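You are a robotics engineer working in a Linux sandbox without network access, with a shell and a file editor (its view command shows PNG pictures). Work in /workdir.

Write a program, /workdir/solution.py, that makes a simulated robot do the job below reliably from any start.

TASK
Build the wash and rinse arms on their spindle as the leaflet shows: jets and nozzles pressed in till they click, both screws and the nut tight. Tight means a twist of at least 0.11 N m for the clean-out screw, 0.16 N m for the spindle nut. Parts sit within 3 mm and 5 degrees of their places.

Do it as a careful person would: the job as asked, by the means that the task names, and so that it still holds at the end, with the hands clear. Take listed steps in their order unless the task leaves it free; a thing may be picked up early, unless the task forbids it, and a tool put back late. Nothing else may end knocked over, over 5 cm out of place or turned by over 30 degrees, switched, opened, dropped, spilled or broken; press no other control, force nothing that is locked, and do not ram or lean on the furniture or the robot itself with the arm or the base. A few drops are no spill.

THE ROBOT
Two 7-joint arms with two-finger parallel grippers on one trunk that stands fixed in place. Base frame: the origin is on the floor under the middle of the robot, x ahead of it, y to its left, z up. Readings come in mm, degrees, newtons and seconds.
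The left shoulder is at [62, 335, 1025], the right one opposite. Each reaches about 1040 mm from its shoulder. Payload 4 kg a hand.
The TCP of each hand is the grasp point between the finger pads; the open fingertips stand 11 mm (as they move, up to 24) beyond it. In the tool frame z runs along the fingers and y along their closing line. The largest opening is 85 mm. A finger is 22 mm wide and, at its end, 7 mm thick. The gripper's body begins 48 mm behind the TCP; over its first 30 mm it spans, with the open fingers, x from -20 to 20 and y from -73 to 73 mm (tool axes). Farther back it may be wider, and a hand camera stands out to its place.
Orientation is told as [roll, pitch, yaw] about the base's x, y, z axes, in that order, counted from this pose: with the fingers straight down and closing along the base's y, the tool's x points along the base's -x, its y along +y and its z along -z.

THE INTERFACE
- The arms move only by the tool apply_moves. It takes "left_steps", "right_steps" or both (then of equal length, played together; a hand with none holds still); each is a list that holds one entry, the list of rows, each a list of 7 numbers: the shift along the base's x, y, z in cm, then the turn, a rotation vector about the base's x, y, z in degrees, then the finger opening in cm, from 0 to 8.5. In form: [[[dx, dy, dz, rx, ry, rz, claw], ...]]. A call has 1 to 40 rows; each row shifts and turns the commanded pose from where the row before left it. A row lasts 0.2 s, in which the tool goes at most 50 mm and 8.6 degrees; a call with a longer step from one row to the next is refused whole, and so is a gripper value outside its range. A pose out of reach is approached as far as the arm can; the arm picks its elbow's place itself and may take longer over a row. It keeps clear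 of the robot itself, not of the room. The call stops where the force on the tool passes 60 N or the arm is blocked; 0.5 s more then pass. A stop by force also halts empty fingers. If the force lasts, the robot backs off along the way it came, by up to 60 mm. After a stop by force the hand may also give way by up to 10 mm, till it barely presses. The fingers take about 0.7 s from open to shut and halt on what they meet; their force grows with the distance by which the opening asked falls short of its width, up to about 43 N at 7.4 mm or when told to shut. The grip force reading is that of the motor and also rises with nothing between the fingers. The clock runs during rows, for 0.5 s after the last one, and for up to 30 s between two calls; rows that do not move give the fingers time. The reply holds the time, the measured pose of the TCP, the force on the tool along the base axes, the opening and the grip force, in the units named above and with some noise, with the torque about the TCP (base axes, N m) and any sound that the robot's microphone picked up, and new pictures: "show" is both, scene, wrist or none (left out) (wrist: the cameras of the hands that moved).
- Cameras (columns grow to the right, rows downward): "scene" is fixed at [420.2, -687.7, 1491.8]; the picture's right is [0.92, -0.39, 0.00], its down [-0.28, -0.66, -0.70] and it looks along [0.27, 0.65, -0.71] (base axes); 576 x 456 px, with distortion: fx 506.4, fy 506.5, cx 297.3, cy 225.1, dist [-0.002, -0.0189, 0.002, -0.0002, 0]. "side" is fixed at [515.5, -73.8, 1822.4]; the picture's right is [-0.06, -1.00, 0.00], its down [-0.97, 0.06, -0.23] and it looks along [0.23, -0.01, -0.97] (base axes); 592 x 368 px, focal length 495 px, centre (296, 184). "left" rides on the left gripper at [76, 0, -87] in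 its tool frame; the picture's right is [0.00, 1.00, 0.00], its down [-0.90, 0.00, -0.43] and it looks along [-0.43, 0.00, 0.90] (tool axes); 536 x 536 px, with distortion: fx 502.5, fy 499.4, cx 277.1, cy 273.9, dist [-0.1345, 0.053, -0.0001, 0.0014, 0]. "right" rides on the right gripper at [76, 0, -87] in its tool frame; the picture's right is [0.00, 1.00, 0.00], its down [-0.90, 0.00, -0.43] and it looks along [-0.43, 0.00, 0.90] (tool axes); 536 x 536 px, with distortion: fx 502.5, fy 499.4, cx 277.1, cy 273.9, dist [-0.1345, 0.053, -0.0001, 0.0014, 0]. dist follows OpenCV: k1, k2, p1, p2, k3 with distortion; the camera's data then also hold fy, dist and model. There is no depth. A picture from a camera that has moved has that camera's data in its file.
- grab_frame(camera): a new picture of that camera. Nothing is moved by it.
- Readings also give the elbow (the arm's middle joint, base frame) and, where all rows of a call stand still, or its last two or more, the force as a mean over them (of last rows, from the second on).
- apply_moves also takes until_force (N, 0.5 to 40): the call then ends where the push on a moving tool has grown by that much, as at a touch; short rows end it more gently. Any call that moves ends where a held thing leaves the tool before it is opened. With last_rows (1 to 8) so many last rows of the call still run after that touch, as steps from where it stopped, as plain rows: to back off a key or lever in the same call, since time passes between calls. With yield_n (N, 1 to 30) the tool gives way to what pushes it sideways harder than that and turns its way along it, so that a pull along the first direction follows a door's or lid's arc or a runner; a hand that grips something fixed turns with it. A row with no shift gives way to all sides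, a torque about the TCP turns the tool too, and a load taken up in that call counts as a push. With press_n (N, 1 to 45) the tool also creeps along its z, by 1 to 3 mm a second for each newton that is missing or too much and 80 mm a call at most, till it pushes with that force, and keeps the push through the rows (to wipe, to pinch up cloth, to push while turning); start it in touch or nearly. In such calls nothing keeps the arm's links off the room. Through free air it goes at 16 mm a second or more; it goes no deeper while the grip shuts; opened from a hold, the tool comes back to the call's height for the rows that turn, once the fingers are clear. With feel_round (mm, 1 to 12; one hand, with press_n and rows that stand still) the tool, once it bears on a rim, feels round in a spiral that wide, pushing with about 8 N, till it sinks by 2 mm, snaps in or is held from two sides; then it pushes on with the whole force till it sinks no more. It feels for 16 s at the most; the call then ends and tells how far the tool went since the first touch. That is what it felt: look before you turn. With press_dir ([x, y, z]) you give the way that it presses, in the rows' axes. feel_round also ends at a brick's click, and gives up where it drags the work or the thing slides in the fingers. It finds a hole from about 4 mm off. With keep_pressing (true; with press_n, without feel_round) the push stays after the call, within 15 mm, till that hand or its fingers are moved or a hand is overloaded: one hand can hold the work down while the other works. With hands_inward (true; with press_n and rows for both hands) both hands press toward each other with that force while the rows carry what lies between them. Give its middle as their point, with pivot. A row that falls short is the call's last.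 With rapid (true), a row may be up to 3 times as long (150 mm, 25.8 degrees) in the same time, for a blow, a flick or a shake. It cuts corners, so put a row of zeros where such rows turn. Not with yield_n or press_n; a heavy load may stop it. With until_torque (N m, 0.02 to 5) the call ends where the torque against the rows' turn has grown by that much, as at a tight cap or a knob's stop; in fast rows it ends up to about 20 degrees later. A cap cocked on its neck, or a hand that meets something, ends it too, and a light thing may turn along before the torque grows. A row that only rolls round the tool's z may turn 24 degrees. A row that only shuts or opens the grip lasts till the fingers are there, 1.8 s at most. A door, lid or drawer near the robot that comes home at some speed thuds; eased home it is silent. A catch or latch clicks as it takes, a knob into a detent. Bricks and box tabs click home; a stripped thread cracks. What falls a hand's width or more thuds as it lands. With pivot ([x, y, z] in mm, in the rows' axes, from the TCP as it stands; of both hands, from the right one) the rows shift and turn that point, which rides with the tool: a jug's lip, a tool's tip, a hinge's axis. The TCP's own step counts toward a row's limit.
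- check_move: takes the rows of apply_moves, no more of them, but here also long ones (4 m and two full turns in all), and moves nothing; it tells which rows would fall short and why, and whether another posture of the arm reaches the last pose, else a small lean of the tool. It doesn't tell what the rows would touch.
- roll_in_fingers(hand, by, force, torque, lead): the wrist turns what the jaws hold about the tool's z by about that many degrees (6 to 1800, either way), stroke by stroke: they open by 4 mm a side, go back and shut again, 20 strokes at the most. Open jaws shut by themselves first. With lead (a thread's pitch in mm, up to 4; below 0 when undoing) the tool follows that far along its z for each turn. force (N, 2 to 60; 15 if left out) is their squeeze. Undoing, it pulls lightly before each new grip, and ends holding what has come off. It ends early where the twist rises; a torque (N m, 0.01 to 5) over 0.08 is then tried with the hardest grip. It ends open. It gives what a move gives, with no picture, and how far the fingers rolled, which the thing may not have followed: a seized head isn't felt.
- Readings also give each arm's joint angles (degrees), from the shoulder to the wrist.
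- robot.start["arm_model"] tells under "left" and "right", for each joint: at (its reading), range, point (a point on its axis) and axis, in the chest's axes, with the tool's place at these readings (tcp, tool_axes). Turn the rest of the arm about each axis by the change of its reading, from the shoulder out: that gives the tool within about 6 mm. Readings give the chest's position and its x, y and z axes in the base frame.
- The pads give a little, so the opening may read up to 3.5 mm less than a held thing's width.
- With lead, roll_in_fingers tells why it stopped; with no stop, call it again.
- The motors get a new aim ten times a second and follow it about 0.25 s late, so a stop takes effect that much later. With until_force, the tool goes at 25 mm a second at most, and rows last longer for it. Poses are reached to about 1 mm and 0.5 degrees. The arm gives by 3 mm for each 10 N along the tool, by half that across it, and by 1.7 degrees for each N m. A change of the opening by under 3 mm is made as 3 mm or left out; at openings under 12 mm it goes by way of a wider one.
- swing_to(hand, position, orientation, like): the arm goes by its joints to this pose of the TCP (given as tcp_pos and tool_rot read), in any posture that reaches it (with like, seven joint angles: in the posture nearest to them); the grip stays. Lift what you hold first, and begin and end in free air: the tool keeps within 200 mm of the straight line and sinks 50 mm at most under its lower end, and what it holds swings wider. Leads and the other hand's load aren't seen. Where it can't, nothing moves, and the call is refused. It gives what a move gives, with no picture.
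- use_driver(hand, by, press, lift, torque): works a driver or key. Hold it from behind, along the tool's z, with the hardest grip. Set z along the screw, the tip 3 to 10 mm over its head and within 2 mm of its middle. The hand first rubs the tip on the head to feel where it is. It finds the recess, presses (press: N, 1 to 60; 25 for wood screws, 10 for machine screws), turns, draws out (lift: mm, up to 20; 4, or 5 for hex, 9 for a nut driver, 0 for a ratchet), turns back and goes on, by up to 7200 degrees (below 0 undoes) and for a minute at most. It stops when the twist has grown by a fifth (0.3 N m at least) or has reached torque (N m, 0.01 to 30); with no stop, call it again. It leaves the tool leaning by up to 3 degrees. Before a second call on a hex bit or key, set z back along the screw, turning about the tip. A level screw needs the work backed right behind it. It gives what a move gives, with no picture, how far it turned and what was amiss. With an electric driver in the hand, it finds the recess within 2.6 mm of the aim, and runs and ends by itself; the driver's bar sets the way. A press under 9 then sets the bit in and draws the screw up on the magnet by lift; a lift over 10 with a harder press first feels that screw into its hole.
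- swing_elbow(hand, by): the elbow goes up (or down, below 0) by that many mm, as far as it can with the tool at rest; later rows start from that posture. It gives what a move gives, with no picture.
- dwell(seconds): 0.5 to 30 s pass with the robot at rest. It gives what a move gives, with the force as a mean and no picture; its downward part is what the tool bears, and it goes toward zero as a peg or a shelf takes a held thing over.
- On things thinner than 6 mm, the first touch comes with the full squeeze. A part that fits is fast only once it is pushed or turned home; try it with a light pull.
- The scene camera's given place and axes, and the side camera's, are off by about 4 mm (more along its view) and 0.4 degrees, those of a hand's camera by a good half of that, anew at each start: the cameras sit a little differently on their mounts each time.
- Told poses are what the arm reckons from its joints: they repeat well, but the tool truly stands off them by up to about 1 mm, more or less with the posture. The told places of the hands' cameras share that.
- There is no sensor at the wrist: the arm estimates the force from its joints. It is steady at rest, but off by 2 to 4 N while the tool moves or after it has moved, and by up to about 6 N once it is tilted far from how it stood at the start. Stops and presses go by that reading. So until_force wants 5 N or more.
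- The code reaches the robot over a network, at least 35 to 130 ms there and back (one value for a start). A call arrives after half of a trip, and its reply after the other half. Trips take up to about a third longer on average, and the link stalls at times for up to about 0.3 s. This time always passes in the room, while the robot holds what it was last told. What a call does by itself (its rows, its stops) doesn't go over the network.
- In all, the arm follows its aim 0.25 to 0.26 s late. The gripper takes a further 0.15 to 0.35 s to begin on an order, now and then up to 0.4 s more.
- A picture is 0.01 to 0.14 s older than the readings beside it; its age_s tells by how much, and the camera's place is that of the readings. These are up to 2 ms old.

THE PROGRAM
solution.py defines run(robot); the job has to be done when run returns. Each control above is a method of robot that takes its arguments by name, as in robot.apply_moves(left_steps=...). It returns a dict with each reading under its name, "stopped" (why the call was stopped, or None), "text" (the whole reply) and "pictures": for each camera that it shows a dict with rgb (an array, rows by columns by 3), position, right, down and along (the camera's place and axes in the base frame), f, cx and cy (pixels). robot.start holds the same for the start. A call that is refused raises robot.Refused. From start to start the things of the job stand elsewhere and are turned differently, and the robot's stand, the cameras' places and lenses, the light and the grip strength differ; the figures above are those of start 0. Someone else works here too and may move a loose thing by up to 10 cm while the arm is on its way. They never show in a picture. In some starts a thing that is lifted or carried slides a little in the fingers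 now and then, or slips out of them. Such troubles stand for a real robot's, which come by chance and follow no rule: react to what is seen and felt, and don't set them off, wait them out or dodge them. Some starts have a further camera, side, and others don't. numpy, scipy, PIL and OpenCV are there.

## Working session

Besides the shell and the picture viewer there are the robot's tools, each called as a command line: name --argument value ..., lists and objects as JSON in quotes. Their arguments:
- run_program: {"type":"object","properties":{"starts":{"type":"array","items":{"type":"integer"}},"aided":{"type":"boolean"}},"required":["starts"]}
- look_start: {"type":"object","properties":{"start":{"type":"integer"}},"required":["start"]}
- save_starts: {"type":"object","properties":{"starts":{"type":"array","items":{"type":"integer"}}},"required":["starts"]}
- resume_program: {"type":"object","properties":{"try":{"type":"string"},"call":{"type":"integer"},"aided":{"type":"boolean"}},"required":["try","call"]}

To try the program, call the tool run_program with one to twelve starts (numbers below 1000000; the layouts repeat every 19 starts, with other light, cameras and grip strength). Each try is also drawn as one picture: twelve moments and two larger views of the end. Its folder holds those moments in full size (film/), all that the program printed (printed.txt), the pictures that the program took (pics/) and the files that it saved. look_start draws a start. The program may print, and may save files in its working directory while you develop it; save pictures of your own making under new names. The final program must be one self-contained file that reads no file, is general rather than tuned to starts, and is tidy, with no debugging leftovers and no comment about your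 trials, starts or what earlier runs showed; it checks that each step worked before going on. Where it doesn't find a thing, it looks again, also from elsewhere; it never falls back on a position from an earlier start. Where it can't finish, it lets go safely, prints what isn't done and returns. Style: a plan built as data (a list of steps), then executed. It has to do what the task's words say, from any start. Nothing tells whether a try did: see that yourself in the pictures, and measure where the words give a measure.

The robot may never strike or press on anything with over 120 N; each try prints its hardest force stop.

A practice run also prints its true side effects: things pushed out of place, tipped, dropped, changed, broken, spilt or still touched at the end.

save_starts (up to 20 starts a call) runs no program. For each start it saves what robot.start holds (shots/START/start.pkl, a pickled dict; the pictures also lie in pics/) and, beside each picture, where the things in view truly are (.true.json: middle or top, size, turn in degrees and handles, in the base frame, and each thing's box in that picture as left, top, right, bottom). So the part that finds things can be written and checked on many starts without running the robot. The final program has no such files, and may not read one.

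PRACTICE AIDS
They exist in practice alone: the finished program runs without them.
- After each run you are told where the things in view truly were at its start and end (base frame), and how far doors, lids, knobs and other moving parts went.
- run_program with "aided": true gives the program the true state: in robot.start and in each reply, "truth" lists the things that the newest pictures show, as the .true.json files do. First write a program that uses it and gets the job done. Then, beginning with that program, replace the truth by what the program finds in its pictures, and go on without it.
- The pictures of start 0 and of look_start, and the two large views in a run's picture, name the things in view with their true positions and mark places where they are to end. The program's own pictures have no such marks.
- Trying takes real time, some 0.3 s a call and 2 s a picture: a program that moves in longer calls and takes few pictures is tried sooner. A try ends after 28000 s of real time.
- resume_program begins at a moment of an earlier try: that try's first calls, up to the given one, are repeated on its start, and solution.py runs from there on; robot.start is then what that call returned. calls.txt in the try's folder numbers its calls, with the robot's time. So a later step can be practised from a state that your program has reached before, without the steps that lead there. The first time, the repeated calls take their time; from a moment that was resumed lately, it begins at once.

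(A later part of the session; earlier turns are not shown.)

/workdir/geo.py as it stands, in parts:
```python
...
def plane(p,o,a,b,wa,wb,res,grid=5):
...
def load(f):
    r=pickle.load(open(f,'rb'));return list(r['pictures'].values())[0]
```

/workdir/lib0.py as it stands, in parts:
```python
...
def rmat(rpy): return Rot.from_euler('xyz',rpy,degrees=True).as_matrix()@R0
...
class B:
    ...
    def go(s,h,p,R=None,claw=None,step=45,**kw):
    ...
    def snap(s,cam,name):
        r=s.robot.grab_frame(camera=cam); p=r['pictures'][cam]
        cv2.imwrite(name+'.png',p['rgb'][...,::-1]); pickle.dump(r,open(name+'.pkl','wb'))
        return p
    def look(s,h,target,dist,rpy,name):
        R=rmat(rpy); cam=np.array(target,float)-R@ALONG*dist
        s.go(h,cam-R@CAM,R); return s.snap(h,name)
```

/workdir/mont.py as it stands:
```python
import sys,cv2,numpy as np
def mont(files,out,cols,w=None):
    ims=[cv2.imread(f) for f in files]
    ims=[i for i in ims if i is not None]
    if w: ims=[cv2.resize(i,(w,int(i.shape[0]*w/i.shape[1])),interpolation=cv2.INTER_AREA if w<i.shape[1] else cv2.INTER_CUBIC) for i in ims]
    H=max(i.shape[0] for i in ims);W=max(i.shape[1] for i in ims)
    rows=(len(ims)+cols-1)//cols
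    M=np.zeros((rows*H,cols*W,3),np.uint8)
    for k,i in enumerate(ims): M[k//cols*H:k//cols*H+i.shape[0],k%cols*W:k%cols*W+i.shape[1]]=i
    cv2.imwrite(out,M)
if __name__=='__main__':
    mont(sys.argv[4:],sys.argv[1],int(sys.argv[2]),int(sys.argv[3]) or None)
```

View /workdir/v/a.png

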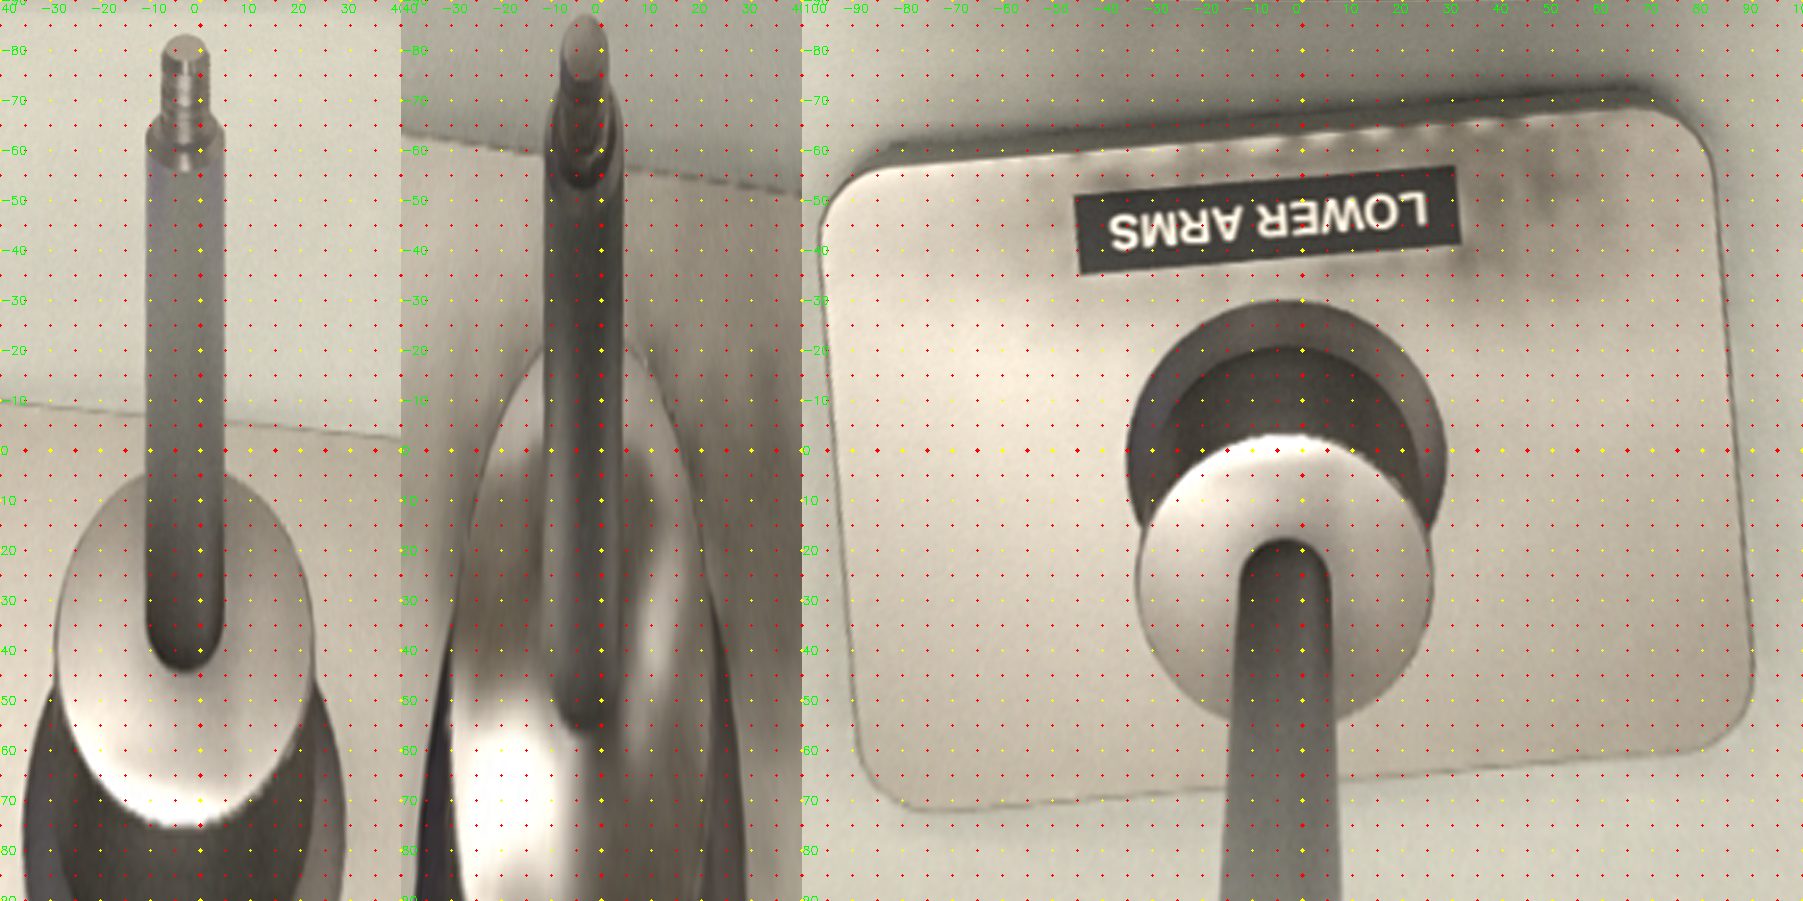

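```bash
cd /workdir; python3 -c "
from geo import *
R='runs/002_start0/'
p2=load(R+'p2.pkl');p3=load(R+'p3.pkl');p4=load(R+'p4.pkl');p1=load(R+'p1.pkl');p0=load(R+'p0.pkl');p7=load(R+'p7.pkl');p8=load(R+'p8.pkl')
a=plane(p2,[786.6,245.7-80,777],[0,1,0],[1,0,0],80,30,0.18)
b=plane(p2,[712.5,244.7-80,770],[0,1,0],[1,0,0],80,30,0.18)
c=plane(p3,[786.6,245.7,782],[0,1,0],[1,0,0],80,30,0.18)
d=plane(p3,[712.5,244.7,773],[0,1,0],[1,0,0],80,30,0.18)
e=plane(p1,[632.5,190.7,757],[0,1,0],[1,0,0],80,30,0.18)
f=plane(p0,[632.5,330,758],[0,1,0],[1,0,0],80,30,0.18)
g=plane(p7,[790,-393,769],[0,1,0],[0,0,-1],80,30,0.18)
h=plane(p7,[725,-393,769],[0,1,0],[1,0,0],80,30,0.18)
cv2.imwrite('v/a.png',np.vstack([np.hstack([a,c]),np.hstack([b,d]),np.hstack([e,f]),np.hstack([g,h])]))
s=pickle.load(open('shots/0/start.pkl','rb'))
m=s['arm_model']['right'];P=np.array(m['point'])
print(np.linalg.norm(np.diff(P,axis=0),axis=1),np.linalg.norm(P[6]-m['tcp']))
import json,glob
for k in range(19):
    th={}
    for f in glob.glob(f'shots/{k}/pics/*.true.json'):
        for t in json.load(open(f))['things']: th[t['name']]=t
    st=np.array(th['spindle stand']['centre'][:2]);w=np.array(th['wash arm']['centre'][:2]);r=np.array(th['rinse arm']['centre'][:2])
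    L=np.array([60,330]);Rr=np.array([60,-330])
    az=lambda v:np.degrees(np.arctan2(v[1],v[0]))
    print(k,'stand L %.0f az %.0f R %.0f az %.0f yaw %.0f | wash L %.0f az %.0f yaw %.0f R %.0f'%(np.linalg.norm(st-L),az(st-L),np.linalg.norm(st-Rr),az(st-Rr),th['spindle stand']['yaw'],np.linalg.norm(w-L),az(w-L),th['wash arm']['yaw'],np.linalg.norm(w-Rr)))
"

```

```text
[128.51241185 210.45980614 210.42680438 208.55833716 105.93450807
 167.40014934] 142.10045742361282
0 stand L 772 az -31 R 707 az 21 yaw -85 | wash L 733 az -7 yaw -90 R 928
1 stand L 807 az -31 R 734 az 19 yaw -55 | wash L 729 az -7 yaw -81 R 919
2 stand L 772 az -32 R 697 az 21 yaw -56 | wash L 750 az -8 yaw -92 R 928
3 stand L 787 az -32 R 712 az 20 yaw -83 | wash L 757 az -7 yaw -90 R 938
4 stand L 752 az -30 R 707 az 23 yaw -106 | wash L 749 az -4 yaw -79 R 962
5 stand L 774 az -31 R 718 az 22 yaw -77 | wash L 768 az -9 yaw -96 R 930
6 stand L 756 az -31 R 700 az 23 yaw -64 | wash L 760 az -4 yaw -83 R 974
7 stand L 775 az -31 R 713 az 21 yaw -81 | wash L 723 az -7 yaw -102 R 919
8 stand L 777 az -30 R 729 az 22 yaw -77 | wash L 736 az -8 yaw -94 R 915
9 stand L 817 az -30 R 753 az 20 yaw -104 | wash L 720 az -4 yaw -73 R 938
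10 stand L 785 az -33 R 696 az 19 yaw -79 | wash L 759 az -9 yaw -113 R 925
11 stand L 817 az -33 R 714 az 17 yaw -85 | wash L 722 az -5 yaw -73 R 936
12 stand L 759 az -30 R 711 az 23 yaw -117 | wash L 765 az -7 yaw -86 R 950
13 stand L 806 az -31 R 729 az 19 yaw -81 | wash L 719 az -6 yaw -88 R 925
14 stand L 798 az -32 R 713 az 19 yaw -74 | wash L 759 az -7 yaw -105 R 946
15 stand L 803 az -29 R 757 az 21 yaw -99 | wash L 722 az -5 yaw -88 R 931
16 stand L 773 az -29 R 729 az 23 yaw -109 | wash L 730 az -4 yaw -86 R 948
17 stand L 819 az -33 R 723 az 18 yaw -81 | wash L 744 az -8 yaw -108 R 928
18 stand L 777 az -33 R 697 az 20 yaw -82 | wash L 782 az -8 yaw -117 R 953
```

View /workdir/v/a.png

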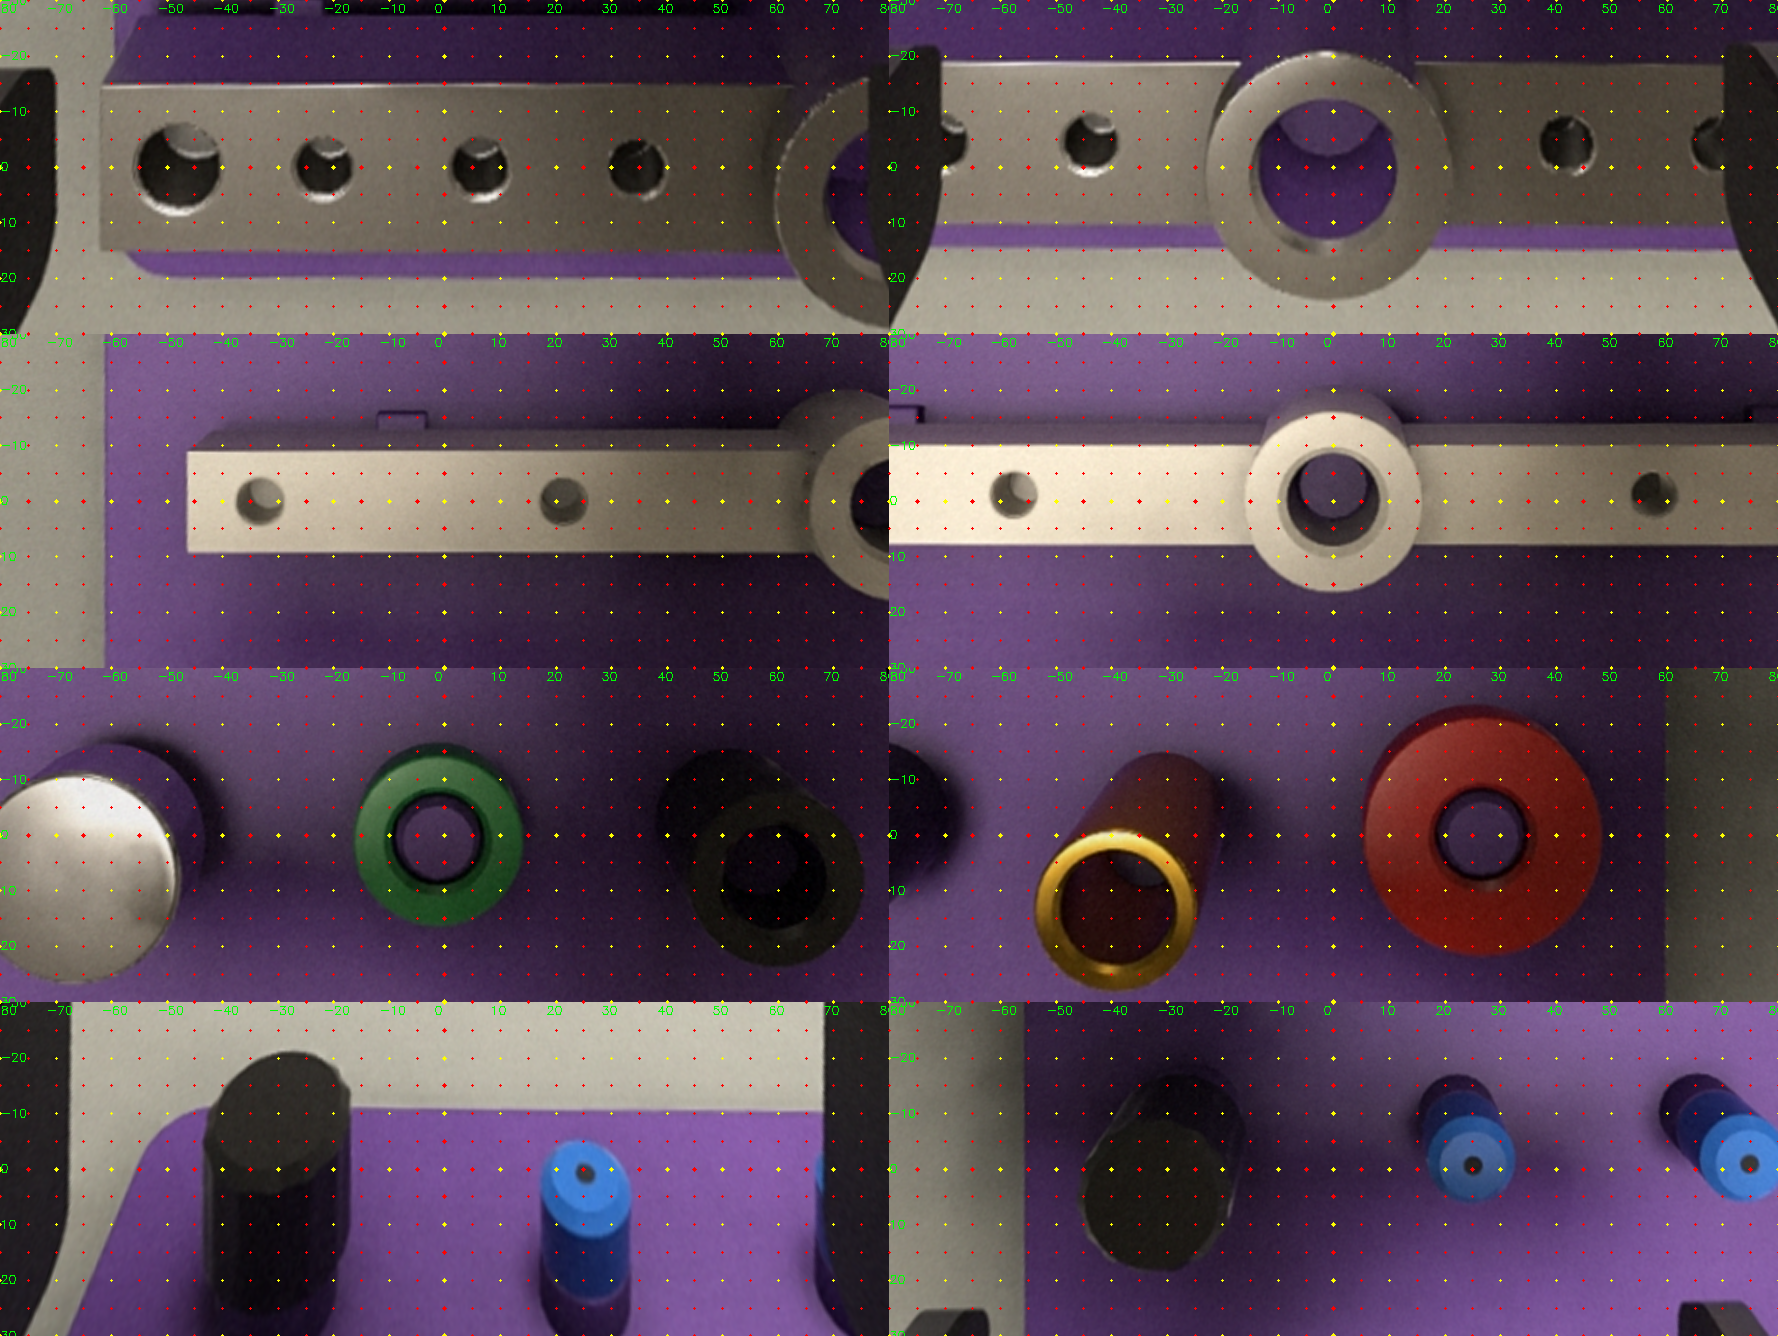

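```bash
cd /workdir; cat > t2.py <<'E'
def run(robot):
    b=B(robot)
    def mv(h,rows,**kw):
        r=b.r=robot.apply_moves(**{h+'_steps':[[[float(x) for x in w] for w in rows]]},**kw)
        print(h,len(rows),np.round(rows[0],3),kw,'->',r[h+'_tcp_pos'],r[h+'_tool_rot'],r['stopped'],r[h+'_ft_force'],r[h+'_torque'],r[h+'_grip_width'],r[h+'_gripper_force'],r['clock'])
        return r
    h='right'
    b.go('left',[500,300,1050])
    b.go(h,[600,-200,850],rmat([0,0,0]))
    for i in range(3): mv(h,[[0,0,0,0,0,0,8.5]])
    for i in range(4): mv(h,[[0.03,0,0,0,0,0,8.5]])
    for i in range(4): mv(h,[[0,-0.05,0,0,0,0,8.5]])
    for i in range(3): mv(h,[[0,0,-0.1,0,0,0,8.5]])
    for i in range(2):
        mv(h,[[0,2,0,0,0,0,8.5]]*2); mv(h,[[0,0,0,0,0,0,8.5]]*2)
        mv(h,[[0,-2,0,0,0,0,8.5]]*2); mv(h,[[0,0,0,0,0,0,8.5]]*2)
    for i in range(2):
        mv(h,[[0,0,2,0,0,0,8.5]]*2+[[0,0,0,0,0,0,8.5]]*2)
        mv(h,[[0,0,-2,0,0,0,8.5]]*2+[[0,0,0,0,0,0,8.5]]*2)
    print(b.r['text'])
    for w in (8.5,6,4.4,3.0,2.4,1.5,0):
        b.go(h,[590,-200,775],rmat([0,0,0]),claw=w)
        mv(h,[[0,0,0,0,0,0,w]]*3)
        b.snap(h,f'f{w}')
        mv(h,[[0,0,-0.2,0,0,0,w]]*15,until_force=5)
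        mv(h,[[0,0,0,0,0,0,w]]*3)
    print(b.r['text'])
    for th in (20,35):
        w=3.0
        b.go(h,[590,-200,775],rmat([0,-th,0]),claw=w)
        mv(h,[[0,0,0,0,0,0,w]]*3)
        mv(h,[[0,0,-0.2,0,0,0,w]]*15,until_force=5)
        mv(h,[[0,0,0,0,0,0,w]]*3)
        b.snap('scene',f's{th}')
    b.go(h,[590,-200,900],rmat([0,-35,0]),claw=3)
    b.go('left',[600,120,900],rmat([0,0,-90]))
    b.look('left',[560,-200,960],380,[0,-55,-90],'side1')
    b.go(h,[590,-200,900],rmat([0,0,0]),claw=3)
    b.snap('left','side2')
    b.go(h,[590,-200,900],rmat([0,0,-85]),claw=3)
    b.snap('left','side3')
E
cat lib0.py t2.py > solution.py
```

```text
(no output)
```

run_program --starts '[0]'

```text
start 0: the program ran to its end; ended at 95 s after 81 calls; force stops 0; side effects: none; picture: runs/003_start0/film.png
truly, at the start (base frame, mm): spindle stand middle [719.0, -73.0, 820.0], turned -85.0 degrees; thrust washer middle [633.0, 357.0, 752.0], turned -90.0 degrees; bearing bush middle [634.0, 299.0, 765.0], turned -90.0 degrees; wash arm middle [788.0, 246.0, 764.0], turned -90.0 degrees; arm spacer middle [634.0, 245.0, 759.0], turned -90.0 degrees; rinse arm middle [714.0, 245.0, 760.0], turned -90.0 degrees; top washer middle [634.0, 191.0, 752.0], turned -90.0 degrees; clean-out screw middle [790.0, -420.0, 765.0], turned -90.0 degrees; clean-out screw middle [725.0, -420.0, 765.0], turned -90.0 degrees; wash jet middle [790.0, -265.0, 759.0], turned -90.0 degrees; wash jet middle [790.0, -315.0, 759.0], turned -90.0 degrees; wash jet middle [790.0, -365.0, 759.0], turned -90.0 degrees; wash jet middle [725.0, -265.0, 759.0], turned -90.0 degrees; wash jet middle [725.0, -315.0, 759.0], turned -90.0 degrees; wash jet middle [725.0, -365.0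, 759.0], turned -90.0 degrees; rinse nozzle middle [660.0, -265.0, 758.0], turned -90.0 degrees
truly, at the end (base frame, mm): spindle stand middle [719.0, -73.0, 820.0], turned -85.0 degrees; thrust washer middle [633.0, 357.0, 752.0], turned -90.0 degrees; bearing bush middle [634.0, 299.0, 765.0], turned -90.0 degrees; wash arm middle [788.0, 246.0, 764.0], turned -90.0 degrees; arm spacer middle [634.0, 245.0, 759.0], turned -90.0 degrees; rinse arm middle [714.0, 245.0, 760.0], turned -90.0 degrees; top washer middle [634.0, 191.0, 752.0], turned -90.0 degrees; clean-out screw middle [790.0, -420.0, 765.0], turned -90.0 degrees; clean-out screw middle [725.0, -420.0, 765.0], turned -90.0 degrees; wash jet middle [790.0, -265.0, 759.0], turned -90.0 degrees; wash jet middle [790.0, -315.0, 759.0], turned -90.0 degrees; wash jet middle [790.0, -365.0, 759.0], turned -90.0 degrees; wash jet middle [725.0, -265.0, 759.0], turned -90.0 degrees; wash jet middle [725.0, -315.0, 759.0], turned -90.0 degrees; wash jet middle [725.0, -365.0, 759.0], turned -90.0 degrees; rinse nozzle middle [660.0, -265.0, 758.0], turned -90.0 degrees
t_gripper_force: 0.0
left_joint angles: [-7.4, 19.4, -16.3, 83.0, 5.8, 78.4, 171.1]
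left_elbow: [195.7, 353.0, 1422.0]
right_tcp_pos: [590.0, -200.2, 764.3]
right_tool_rot: [0.0, -0.1, 0.0]
right_ft_force: [-0.5, -0.5, 0.7]
right_mean force: [-0.58, -0.52, 0.77]
right_torque: [0.14, -0.07, -0.09]
right_grip_width: 0.0
right_gripper_force: 31.9
right_joint angles: [-13.4, 63.5, -54.2, 83.5, 55.4, 61.9, 127.4]
right_elbow: [422.0, -425.0, 1216.9]
right joints allow a turn about the tool's z of: [360.0, -50.0]
chest position: [-0.1, 0.1, 1024.7]
chest axes: [[1.0, 0.0, 0.0], [0.0, 1.0, 0.0], [0.0, 0.0, 1.0]]
right go [ 590 -200  775] -> [590.2, -199.4, 775.1] [-0.2, -19.6, -0.1] None [-0.3, -0.6, 0.8] 74.3
right 3 [0. 0. 0. 0. 0. 0. 3.] {} -> [590.2, -199.4, 774.9] [-0.3, -19.6, -0.1] None [-0.3, -0.7, 0.7] [0.07, -0.01, -0.06] 30.1 0.1 75.5
right 15 [ 0.   0.  -0.2  0.   0.   0.   3. ] {'until_force': 5} -> [589.7, -199.5, 766.4] [-0.2, -19.5, -0.1] stopped in row 8 (right hand): the force on the tool changed by as much as was asked; the commanded pose now lies on the row's line, as far along as the tool got [-1.6, -1.0, -0.3] [0.02, -0.17, 0.04] 30.1 0.0 77.6
right 3 [0. 0. 0. 0. 0. 0. 3.] {} -> [589.8, -199.5, 766.4] [-0.2, -19.6, -0.1] None [-1.4, -0.9, -0.7] [-0.01, -0.19, 0.06] 30.1 0.0 78.8
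right go [ 590 -200  775] -> [589.9, -199.7, 774.1] [0.0, -35.1, 0.1] None [-0.9, -1.3, 0.0] 80.4
right 3 [0. 0. 0. 0. 0. 0. 3.] {} -> [589.9, -199.8, 775.0] [-0.1, -35.2, 0.1] None [-0.8, -1.1, 0.4] [0.06, -0.15, -0.06] 30.1 0.0 81.5
right 15 [ 0.   0.  -0.2  0.   0.   0.   3. ] {'until_force': 5} -> [589.9, -199.9, 765.9] [0.0, -35.2, 0.1] stopped in row 6 (right hand): the force on the tool changed by as much as was asked; the commanded pose now lies on the row's line, as far along as the tool got [-0.6, -0.7, 0.6] [0.01, 0.01, 0.06] 30.1 0.0 83.4
right 3 [0. 0. 0. 0. 0. 0. 3.] {} -> [590.1, -199.9, 765.9] [-0.1, -35.2, 0.1] None [-0.6, -0.7, 0.6] [0.02, -0.01, 0.04] 30.1 0.0 84.6
right go [ 590 -200  900] -> [590.4, -199.2, 900.6] [0.2, -34.9, 0.0] None [-0.8, -1.9, 0.7] 86.2
left go [600 120 900] -> [568.6, 175.4, 946.2] [0.4, 0.1, -62.3] None [0.5, 2.1, -0.8] 89.7
left go [ 560.    59.9 1035.3] -> [566.8, 170.8, 952.3] [-0.9, -3.4, -63.2] None [-0.5, -0.1, -3.0] 90.5
right go [ 590 -200  900] -> [589.5, -199.8, 900.8] [-0.1, 0.0, 0.2] None [-0.5, -0.3, 0.9] 92.3
right go [ 590 -200  900] -> [590.1, -200.3, 899.2] [0.0, -0.2, -85.5] None [-0.7, 0.1, -0.1] 95.2
```

```bash
cd /workdir; R=runs/003_start0; grep -E "^(right|left) " $R/printed.txt | sed 's/the force on the tool changed.*tool got//' | cut -c1-200 | head -72; python3 mont.py v/a.png 4 440 $R/f8.5.png $R/f4.4.png $R/f3.0.png $R/f1.5.png $R/f0.png $R/s35.png $R/side2.png $R/side3.png
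```

```text
left go [ 500  300 1050] -> [499.7, 300.0, 1050.1] [0.3, -0.1, -0.3] None [-0.4, -0.8, -1.0] 2.5
right go [ 600 -200  850] -> [599.1, -199.4, 849.0] [-0.2, 0.1, 0.0] None [0.0, -0.5, 0.1] 4.5
right 1 [0.  0.  0.  0.  0.  0.  8.5] {} -> [599.5, -199.1, 849.3] [0.0, -0.2, 0.0] None [-0.6, -0.7, -0.5] [0.02, -0.21, 0.03] 85.0 0.0 5.3
right 1 [0.  0.  0.  0.  0.  0.  8.5] {} -> [599.5, -199.1, 849.4] [0.0, -0.2, 0.0] None [-0.6, -0.7, -0.5] [0.03, -0.23, 0.03] 85.0 0.1 6.1
right 1 [0.  0.  0.  0.  0.  0.  8.5] {} -> [599.4, -199.1, 849.3] [0.0, -0.1, 0.0] None [-0.6, -0.7, -0.5] [0.04, -0.22, 0.03] 85.0 0.0 6.9
right 1 [0.03 0.   0.   0.   0.   0.   8.5 ] {} -> [600.4, -199.5, 849.2] [0.0, -0.1, 0.0] None [-1.1, -0.5, -0.2] [0.01, -0.29, -0.1] 85.0 0.1 7.7
right 1 [0.03 0.   0.   0.   0.   0.   8.5 ] {} -> [600.3, -199.4, 849.2] [0.0, -0.1, 0.0] None [-1.1, -0.5, -0.2] [0.02, -0.29, -0.09] 85.0 0.1 8.5
right 1 [0.03 0.   0.   0.   0.   0.   8.5 ] {} -> [600.4, -199.4, 849.2] [0.0, -0.1, 0.0] None [-1.1, -0.5, -0.2] [0.01, -0.28, -0.11] 85.0 0.1 9.3
right 1 [0.03 0.   0.   0.   0.   0.   8.5 ] {} -> [600.4, -199.4, 849.2] [0.0, -0.1, 0.0] None [-1.1, -0.5, -0.2] [0.01, -0.29, -0.11] 85.0 0.1 10.1
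right 1 [ 0.   -0.05  0.    0.    0.    0.    8.5 ] {} -> [601.5, -200.1, 849.4] [0.0, -0.1, 0.0] None [-0.6, 0.0, 0.0] [-0.1, -0.18, -0.04] 85.0 0.2 10.8
right 1 [ 0.   -0.05  0.    0.    0.    0.    8.5 ] {} -> [601.0, -201.1, 849.3] [0.0, -0.2, 0.0] None [-0.4, -1.3, 0.2] [0.1, -0.02, -0.06] 85.0 0.0 11.6
right 1 [ 0.   -0.05  0.    0.    0.    0.    8.5 ] {} -> [601.0, -201.0, 849.4] [0.0, -0.2, 0.0] None [-0.4, -1.3, 0.2] [0.12, -0.02, -0.06] 85.0 0.0 12.4
right 1 [ 0.   -0.05  0.    0.    0.    0.    8.5 ] {} -> [600.6, -202.0, 849.0] [0.0, -0.1, 0.0] None [0.1, -0.6, 0.5] [0.05, -0.04, -0.05] 85.0 0.1 13.2
right 1 [ 0.   0.  -0.1  0.   0.   0.   8.5] {} -> [600.8, -201.9, 848.4] [0.0, -0.2, 0.0] None [0.3, -0.2, 0.1] [0.02, 0.0, -0.01] 85.0 0.0 14.0
right 1 [ 0.   0.  -0.1  0.   0.   0.   8.5] {} -> [600.8, -202.1, 847.3] [0.0, -0.1, 0.0] None [-0.1, 0.1, -0.3] [0.01, -0.07, 0.0] 85.0 0.1 14.8
right 1 [ 0.   0.  -0.1  0.   0.   0.   8.5] {} -> [600.6, -202.1, 846.4] [0.0, -0.1, 0.0] None [-0.5, 0.0, -0.1] [0.01, -0.2, -0.03] 85.0 0.0 15.6
right 2 [0.  2.  0.  0.  0.  0.  8.5] {} -> [600.8, -161.6, 846.0] [-0.2, -0.1, -0.1] None [-0.1, -0.2, -0.4] [0.07, -0.07, -0.06] 85.0 0.0 16.6
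right 2 [0.  0.  0.  0.  0.  0.  8.5] {} -> [600.8, -161.4, 846.4] [0.0, -0.1, 0.0] None [-0.7, -0.6, -0.6] [0.11, -0.18, -0.06] 85.0 0.0 17.5
right 2 [ 0.  -2.   0.   0.   0.   0.   8.5] {} -> [600.2, -201.3, 846.5] [0.1, -0.2, 0.0] None [-0.8, -0.6, 1.4] [0.01, -0.09, 0.06] 85.0 0.0 18.5
right 2 [0.  0.  0.  0.  0.  0.  8.5] {} -> [600.4, -201.8, 846.6] [0.0, -0.2, 0.0] None [0.0, -0.5, 1.0] [0.0, 0.03, 0.04] 85.0 0.0 19.5
right 2 [0.  2.  0.  0.  0.  0.  8.5] {} -> [600.9, -162.4, 846.5] [-0.2, -0.1, -0.1] None [-0.2, -1.2, 0.4] [0.15, -0.14, 0.06] 85.0 0.1 20.5
right 2 [0.  0.  0.  0.  0.  0.  8.5] {} -> [601.0, -161.4, 846.4] [0.0, -0.1, 0.0] None [-0.3, -1.2, 0.0] [0.16, -0.2, 0.02] 85.0 0.0 21.5
right 2 [ 0.  -2.   0.   0.   0.   0.   8.5] {} -> [601.0, -202.2, 846.8] [0.0, -0.2, 0.0] None [-0.4, -1.4, 0.4] [0.22, -0.08, -0.02] 85.0 0.0 22.6
right 2 [0.  0.  0.  0.  0.  0.  8.5] {} -> [600.9, -201.7, 846.7] [0.0, -0.1, 0.0] None [-0.5, -1.2, 0.3] [0.21, -0.08, -0.04] 85.0 0.1 23.6
right 4 [0.  0.  2.  0.  0.  0.  8.5] {} -> [600.5, -201.8, 886.7] [0.0, -0.1, 0.0] None [-1.0, -0.3, 0.7] [-0.05, -0.22, -0.13] 85.0 0.0 25.0
right 4 [ 0.   0.  -2.   0.   0.   0.   8.5] {} -> [601.0, -201.5, 846.6] [0.0, -0.1, 0.0] None [-0.1, -1.4, 1.2] [0.12, -0.06, -0.07] 85.0 0.0 26.4
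right 4 [0.  0.  2.  0.  0.  0.  8.5] {} -> [600.5, -201.7, 886.4] [-0.1, -0.1, 0.0] None [-0.3, -0.6, -0.2] [0.08, -0.12, -0.22] 85.0 0.0 27.8
right 4 [ 0.   0.  -2.   0.   0.   0.   8.5] {} -> [601.0, -201.5, 846.6] [0.0, -0.1, 0.0] None [-0.6, 0.2, -0.6] [0.02, -0.15, 0.02] 85.0 0.2 29.2
right joints allow a turn about the tool's z of: [360.0, -50.0]
right go [ 590 -200  775] -> [590.0, -200.1, 775.4] [0.0, -0.2, 0.0] None [-0.2, -0.2, 1.1] 30.2
right 3 [0.  0.  0.  0.  0.  0.  8.5] {} -> [589.8, -200.6, 775.4] [0.0, -0.1, 0.0] None [-0.6, 0.0, 0.6] [-0.05, -0.17, -0.04] 85.0 0.1 31.4
right 15 [ 0.   0.  -0.2  0.   0.   0.   8.5] {'until_force': 5} -> [590.0, -199.5, 751.1] [0.0, -0.1, 0.0] stopped in row 15 (right hand):  [-0.1, -1.1, 0.7] [0.2, 0.03, 0.0] 85.0 0.1 35.1
right 3 [0.  0.  0.  0.  0.  0.  8.5] {} -> [590.2, -199.7, 751.1] [0.0, -0.1, 0.0] None [-0.1, -1.2, 0.3] [0.19, 0.04, 0.02] 85.0 0.4 36.3
right go [ 590 -200  775] -> [589.9, -200.3, 775.0] [0.0, -0.1, 0.0] None [0.2, -0.1, -0.5] 37.6
right 3 [0 0 0 0 0 0 6] {} -> [589.8, -200.3, 774.8] [0.0, -0.1, 0.0] None [0.1, -0.1, -0.5] [-0.05, -0.02, -0.02] 59.8 0.0 38.8
right 15 [ 0.   0.  -0.2  0.   0.   0.   6. ] {'until_force': 5} -> [589.7, -200.6, 759.2] [0.0, -0.1, 0.0] stopped in row 11 (right hand):  [-0.8, -0.7, 1.1] [0.06, -0.09, 0.02] 60.5 0.0 41.6
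right 3 [0 0 0 0 0 0 6] {} -> [589.8, -200.5, 759.2] [0.0, -0.1, 0.0] None [-0.7, -0.5, 0.4] [0.07, -0.09, 0.02] 60.5 0.2 42.8
right go [ 590 -200  775] -> [589.7, -200.1, 775.0] [0.2, 0.3, 0.0] None [0.4, -0.1, 0.1] 44.1
right 3 [0.  0.  0.  0.  0.  0.  4.4] {} -> [589.5, -199.9, 774.9] [0.2, 0.4, 0.0] None [0.4, -0.1, 0.2] [0.07, 0.07, -0.07] 44.4 0.1 45.3
right 15 [ 0.   0.  -0.2  0.   0.   0.   4.4] {'until_force': 5} -> [589.9, -199.6, 762.5] [0.1, 0.4, 0.0] stopped in row 8 (right hand):  [-1.1, -0.7, 1.2] [0.09, -0.14, -0.07] 44.4 0.1 47.7
right 3 [0.  0.  0.  0.  0.  0.  4.4] {} -> [590.0, -199.5, 762.5] [0.2, 0.4, 0.0] None [-1.0, -0.6, 1.0] [0.1, -0.14, -0.06] 44.4 0.0 48.9
right go [ 590 -200  775] -> [590.0, -200.6, 774.9] [0.0, -0.1, 0.0] None [0.0, -0.5, -0.7] 50.1
right 3 [0. 0. 0. 0. 0. 0. 3.] {} -> [590.0, -200.5, 774.8] [0.0, -0.1, 0.0] None [0.0, -0.5, -0.7] [0.0, 0.11, -0.19] 30.4 0.1 51.3
right 15 [ 0.   0.  -0.2  0.   0.   0.   3. ] {'until_force': 5} -> [589.8, -200.4, 764.0] [0.0, -0.1, 0.0] stopped in row 7 (right hand):  [-0.3, -1.0, 0.8] [0.16, -0.02, -0.06] 30.4 0.1 53.5
right 3 [0. 0. 0. 0. 0. 0. 3.] {} -> [590.0, -200.3, 764.0] [0.0, -0.1, 0.0] None [0.1, -0.8, 0.2] [0.15, 0.0, -0.07] 30.4 0.0 54.7
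right go [ 590 -200  775] -> [589.4, -200.2, 774.8] [0.0, -0.1, 0.0] None [-0.1, 0.2, 0.1] 56.0
right 3 [0.  0.  0.  0.  0.  0.  2.4] {} -> [589.4, -200.2, 774.8] [0.0, -0.1, 0.0] None [-0.2, 0.2, 0.1] [0.09, -0.06, -0.22] 24.5 0.0 57.2
right 15 [ 0.   0.  -0.2  0.   0.   0.   2.4] {'until_force': 5} -> [589.9, -200.5, 764.5] [0.0, -0.1, 0.0] stopped in row 8 (right hand):  [-0.1, -0.9, 1.0] [0.15, -0.03, -0.09] 24.5 0.1 59.5
right 3 [0.  0.  0.  0.  0.  0.  2.4] {} -> [590.0, -200.4, 764.5] [0.0, -0.1, 0.0] None [0.0, -0.7, 0.4] [0.15, -0.01, -0.09] 24.5 0.0 60.7
right go [ 590 -200  775] -> [590.0, -199.4, 774.6] [0.0, -0.1, 0.0] None [0.0, -0.9, -0.1] 62.0
right 3 [0.  0.  0.  0.  0.  0.  1.5] {} -> [590.0, -199.5, 774.6] [0.0, -0.1, 0.0] None [0.0, -0.9, -0.1] [0.09, -0.07, -0.25] 15.0 0.1 63.2
right 15 [ 0.   0.  -0.2  0.   0.   0.   1.5] {'until_force': 5} -> [589.9, -200.0, 764.7] [0.0, -0.1, 0.0] stopped in row 8 (right hand):  [0.0, -1.3, 0.4] [0.18, -0.06, 0.05] 15.0 0.0 65.5
right 3 [0.  0.  0.  0.  0.  0.  1.5] {} -> [590.1, -199.9, 764.7] [0.0, -0.1, 0.0] None [0.3, -1.0, -0.1] [0.17, -0.09, 0.04] 15.0 0.0 66.7
right go [ 590 -200  775] -> [589.8, -199.9, 775.5] [0.0, -0.1, 0.0] None [0.4, -1.0, -0.3] 67.9
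right 3 [0 0 0 0 0 0 0] {} -> [589.6, -199.9, 775.3] [0.0, -0.1, 0.0] None [0.4, -1.0, -0.2] [0.22, 0.05, -0.15] 0.0 31.7 69.1
right 15 [ 0.   0.  -0.2  0.   0.   0.   0. ] {'until_force': 5} -> [589.7, -200.2, 764.3] [0.0, -0.1, 0.0] stopped in row 8 (right hand):  [-0.8, -0.7, 1.2] [0.12, -0.06, -0.09] 0.0 31.8 71.4
right 3 [0 0 0 0 0 0 0] {} -> [590.0, -200.2, 764.3] [0.0, -0.1, 0.0] None [-0.5, -0.5, 0.7] [0.14, -0.07, -0.09] 0.0 31.9 72.6
right joints allow a turn about the tool's z of: [360.0, -50.0]
right go [ 590 -200  775] -> [590.2, -199.4, 775.1] [-0.2, -19.6, -0.1] None [-0.3, -0.6, 0.8] 74.3
right 3 [0. 0. 0. 0. 0. 0. 3.] {} -> [590.2, -199.4, 774.9] [-0.3, -19.6, -0.1] None [-0.3, -0.7, 0.7] [0.07, -0.01, -0.06] 30.1 0.1 75.5
right 15 [ 0.   0.  -0.2  0.   0.   0.   3. ] {'until_force': 5} -> [589.7, -199.5, 766.4] [-0.2, -19.5, -0.1] stopped in row 8 (right hand):  [-1.6, -1.0, -0.3] [0.02, -0.17, 0.04] 30.1 0.0 77.6
right 3 [0. 0. 0. 0. 0. 0. 3.] {} -> [589.8, -199.5, 766.4] [-0.2, -19.6, -0.1] None [-1.4, -0.9, -0.7] [-0.01, -0.19, 0.06] 30.1 0.0 78.8
right go [ 590 -200  775] -> [589.9, -199.7, 774.1] [0.0, -35.1, 0.1] None [-0.9, -1.3, 0.0] 80.4
right 3 [0. 0. 0. 0. 0. 0. 3.] {} -> [589.9, -199.8, 775.0] [-0.1, -35.2, 0.1] None [-0.8, -1.1, 0.4] [0.06, -0.15, -0.06] 30.1 0.0 81.5
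right 15 [ 0.   0.  -0.2  0.   0.   0.   3. ] {'until_force': 5} -> [589.9, -199.9, 765.9] [0.0, -35.2, 0.1] stopped in row 6 (right hand):  [-0.6, -0.7, 0.6] [0.01, 0.01, 0.06] 30.1 0.0 83.4
right 3 [0. 0. 0. 0. 0. 0. 3.] {} -> [590.1, -199.9, 765.9] [-0.1, -35.2, 0.1] None [-0.6, -0.7, 0.6] [0.02, -0.01, 0.04] 30.1 0.0 84.6
right go [ 590 -200  900] -> [590.4, -199.2, 900.6] [0.2, -34.9, 0.0] None [-0.8, -1.9, 0.7] 86.2
left go [600 120 900] -> [568.6, 175.4, 946.2] [0.4, 0.1, -62.3] None [0.5, 2.1, -0.8] 89.7
left go [ 560.    59.9 1035.3] -> [566.8, 170.8, 952.3] [-0.9, -3.4, -63.2] None [-0.5, -0.1, -3.0] 90.5
right go [ 590 -200  900] -> [589.5, -199.8, 900.8] [-0.1, 0.0, 0.2] None [-0.5, -0.3, 0.9] 92.3
right go [ 590 -200  900] -> [590.1, -200.3, 899.2] [0.0, -0.2, -85.5] None [-0.7, 0.1, -0.1] 95.2
```

View /workdir/v/a.png

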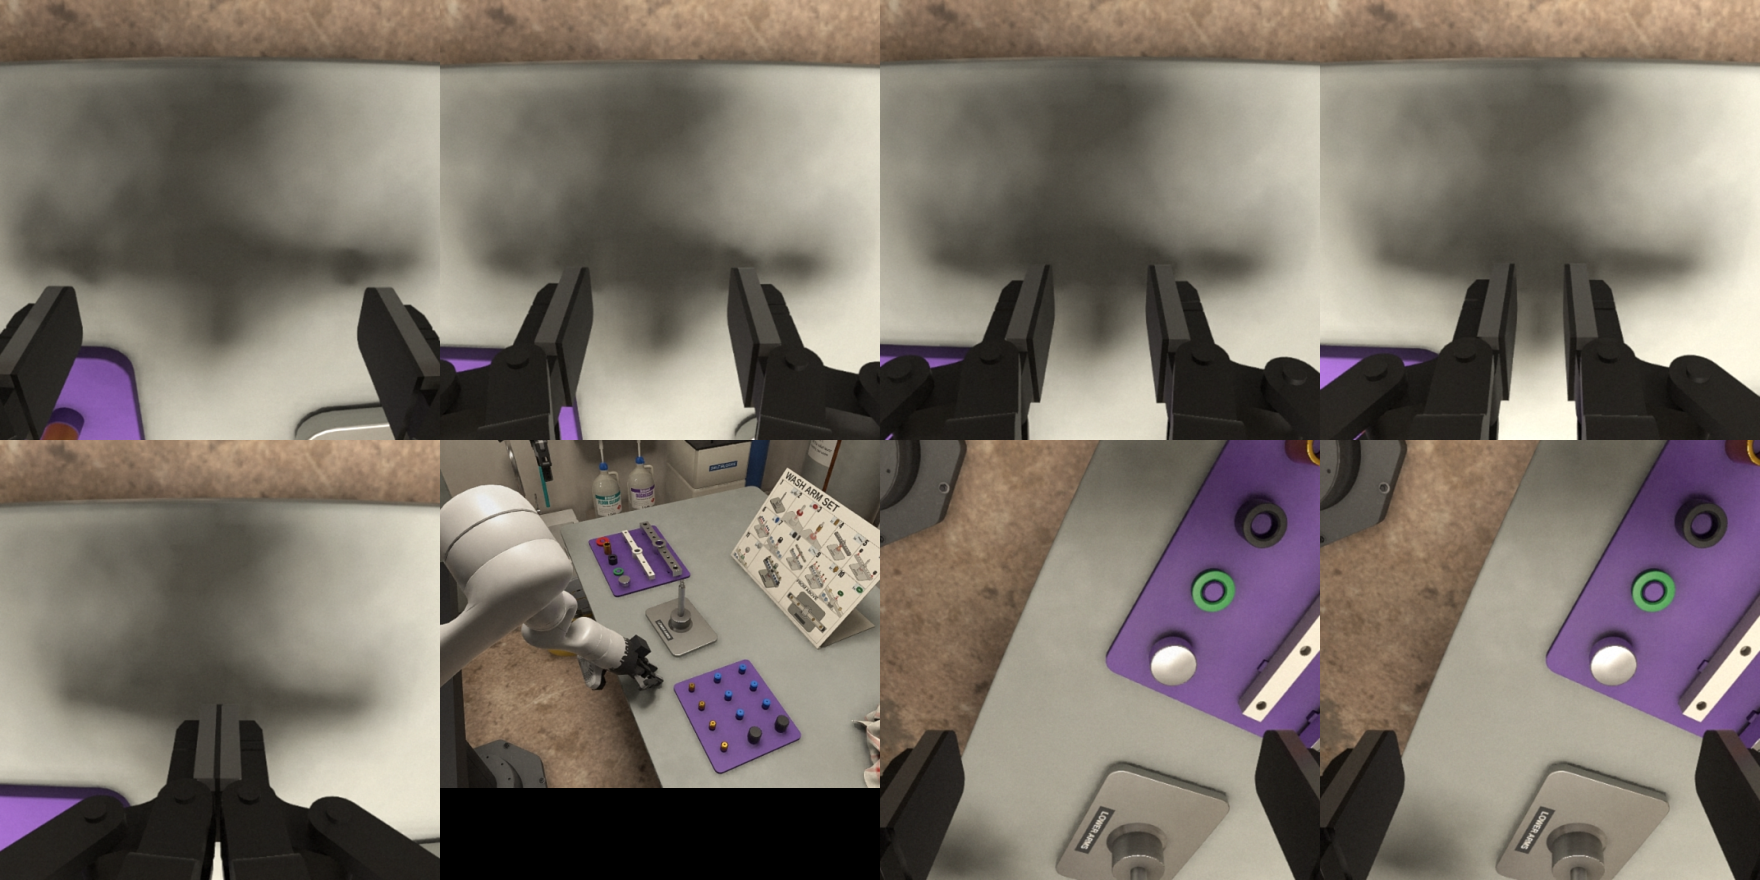

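```bash
cd /workdir; cat > lib1.py <<'E'
import numpy as np, cv2, pickle
from scipy.spatial.transform import Rotation as Rot
R0=np.diag([-1.,1.,-1.])
def rmat(rpy): return Rot.from_euler('xyz',rpy,degrees=True).as_matrix()@R0
def lean(az,th):
    a,t=np.radians([az,th])
    z=np.array([np.sin(t)*np.cos(a),np.sin(t)*np.sin(a),-np.cos(t)]);x=np.array([np.cos(t)*np.cos(a),np.cos(t)*np.sin(a),np.sin(t)])
    return np.column_stack([x,np.cross(z,x),z])
def hd(az): return np.array([np.cos(np.radians(az)),np.sin(np.radians(az)),0])
UP=np.array([0,0,1.])
def tip(w): return float(np.interp(w,[0,15,24,30,44,60,72,85],[24.3,24.7,24.5,24.0,22.4,19.1,15.8,11.1]))
def corner(R,w): return R@np.array([-11*np.sign(R[2,0]) if abs(R[2,0])>0.02 else 0,0,tip(w)])
CAM=np.array([76.,0,-87]); ALONG=np.array([-0.43,0,0.903])
SKIP=('joint angles','elbow','chest','tcp_pos','tool_rot','ft_force','torque:','grip_width','gripper_force','clock','joints allow','mean force')
class B:
    def __init__(s,robot):
        s.robot=robot; s.r=robot.start; s.w={h:s.r[h+'_grip_width'] if s.r[h+'_gripper_force']<5 else 0 for h in('left','right')}; s.n=0
    def pos(s,h): return np.array(s.r[h+'_tcp_pos'],float)
    def R(s,h): return rmat(s.r[h+'_tool_rot'])
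    def rep(s,h,tag):
        r=s.r; s.n+=1
        print(s.n,h[0],tag,'->',r[h+'_tcp_pos'],r[h+'_tool_rot'],'F',r[h+'_ft_force'],'T',r[h+'_torque'],'w',r[h+'_grip_width'],r[h+'_gripper_force'],'t',r['clock'],'|'.join(l[:230] for l in r['text'].split('\n') if not any(k in l[:32] for k in SKIP)),(r['stopped'] or '')[:60])
        return r
    def call(s,name,h,**kw):
        s.r=getattr(s.robot,name)(hand=h,**kw); return s.rep(h,name+str(kw))
    def rows(s,h,rows,tag='',**kw):
        s.r=s.robot.apply_moves(**{h+'_steps':[[[*(float(x)/10 for x in r[:3]),*(float(x) for x in r[3:6]),float(np.clip(s.w[h],0,85))/10] for r in rows]]},**kw)
        return s.rep(h,tag+(str(kw) if kw else ''))
    def go(s,h,p,R=None,w=None,step=45,rest=1,**kw):
        if w is not None: s.w[h]=w
        d=np.array(p,float)-s.pos(h)
        rv=np.zeros(3) if R is None else Rot.from_matrix(R@s.R(h).T).as_rotvec(degrees=True)
        n=int(max(1,np.ceil(np.linalg.norm(d)/step),np.ceil(np.linalg.norm(rv)/8)))
        return s.rows(h,[[*(d/n),*(rv/n)]]*n+[[0]*6]*rest,'go'+str(np.round(p,1)),**kw)
    def fine(s,h,p,R=None,tol=0.4):
        for i in range(4):
            if np.linalg.norm(s.pos(h)-p)<tol: break
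            s.go(h,p,R)
    def grip(s,h,w):
        s.w[h]=w; return s.rows(h,[[0]*6]*2,'grip %g'%w)
    def snap(s,cam,name):
        r=s.robot.grab_frame(camera=cam); p=r['pictures'][cam]; s.n+=1
        cv2.imwrite(name+'.png',p['rgb'][...,::-1]); r['state']={k:v for k,v in s.r.items() if k not in('pictures','truth')}; pickle.dump(r,open(name+'.pkl','wb'))
        s.truth=r.get('truth')
        return p
    def show(s,*names):
        for t in s.truth or []:
            if any(n in t['name'] for n in names): print('    TRUE',t['name'],t['centre'],t['yaw'],t['tilt'],t['foot_top_z'])
E
cat > t3.py <<'E'
def run(robot):
    b=B(robot); T={t['name']:t for t in robot.start['truth']}
    S=np.array([*T['spindle stand']['centre'][:2],0])
    b.rows('right',[[0,-5,0,0,0,22.5]]*8,'turn') if 0 else None
    b.go('right',[480,-400,1030],lean(-90,0)); b.go('right',[520,-400,1030],lean(0,20))
    b.go('left',[500,250,1030],lean(-90,0)); b.go('left',[600,300,950],lean(0,30))
    h='left'
    def ring(name,D,low,seat,az0,az1,back=0.7):
        c=np.array([*T[name]['centre'][:2],748.]); R=lean(az0,35)
        P=c+UP*low-hd(az0)*back-corner(R,D)
        b.go(h,P+UP*60,R,w=D+9); b.snap(h,name[:4]+'_0')
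        b.go(h,P,R,step=20,until_force=8); b.fine(h,P,R); b.grip(h,0)
        off=b.R(h).T@(c-b.pos(h))
        b.snap(h,name[:4]+'_1')
        b.go(h,P+UP*30,step=15); b.rows(h,[[0]*6]*3,'weigh')
        R1=lean(az1,35); Q=S+UP*908-R1@off
        b.go(h,[P[0]-20,P[1]-20,Q[2]],R)
        b.go(h,Q,R1); b.fine(h,Q,R1); b.snap(h,name[:4]+'_2'); b.show(name)
        b.go(h,S+UP*870-R1@off,step=4,until_force=8); b.snap(h,name[:4]+'_3'); b.show(name,'stand')
        b.go(h,S+UP*(seat-2)-R1@off,step=5,until_force=8); b.snap('scene',name[:4]+'_4'); b.snap(h,name[:4]+'_5'); b.show(name,'stand')
        b.grip(h,D+10)
        b.go(h,b.pos(h)-hd(az1)*35+UP*50,step=25); b.go(h,[*b.pos(h)[:2],950]); b.snap(h,name[:4]+'_6'); b.show(name,'stand')
    ring('thrust washer',42,1.5,786,0,-30)
    ring('bearing bush',24,14,795,0,-30)
    ring('wash arm',44,20,795,-65,-60,back=2)
E
cat lib1.py t3.py > solution.py
```

```text
(no output)
```

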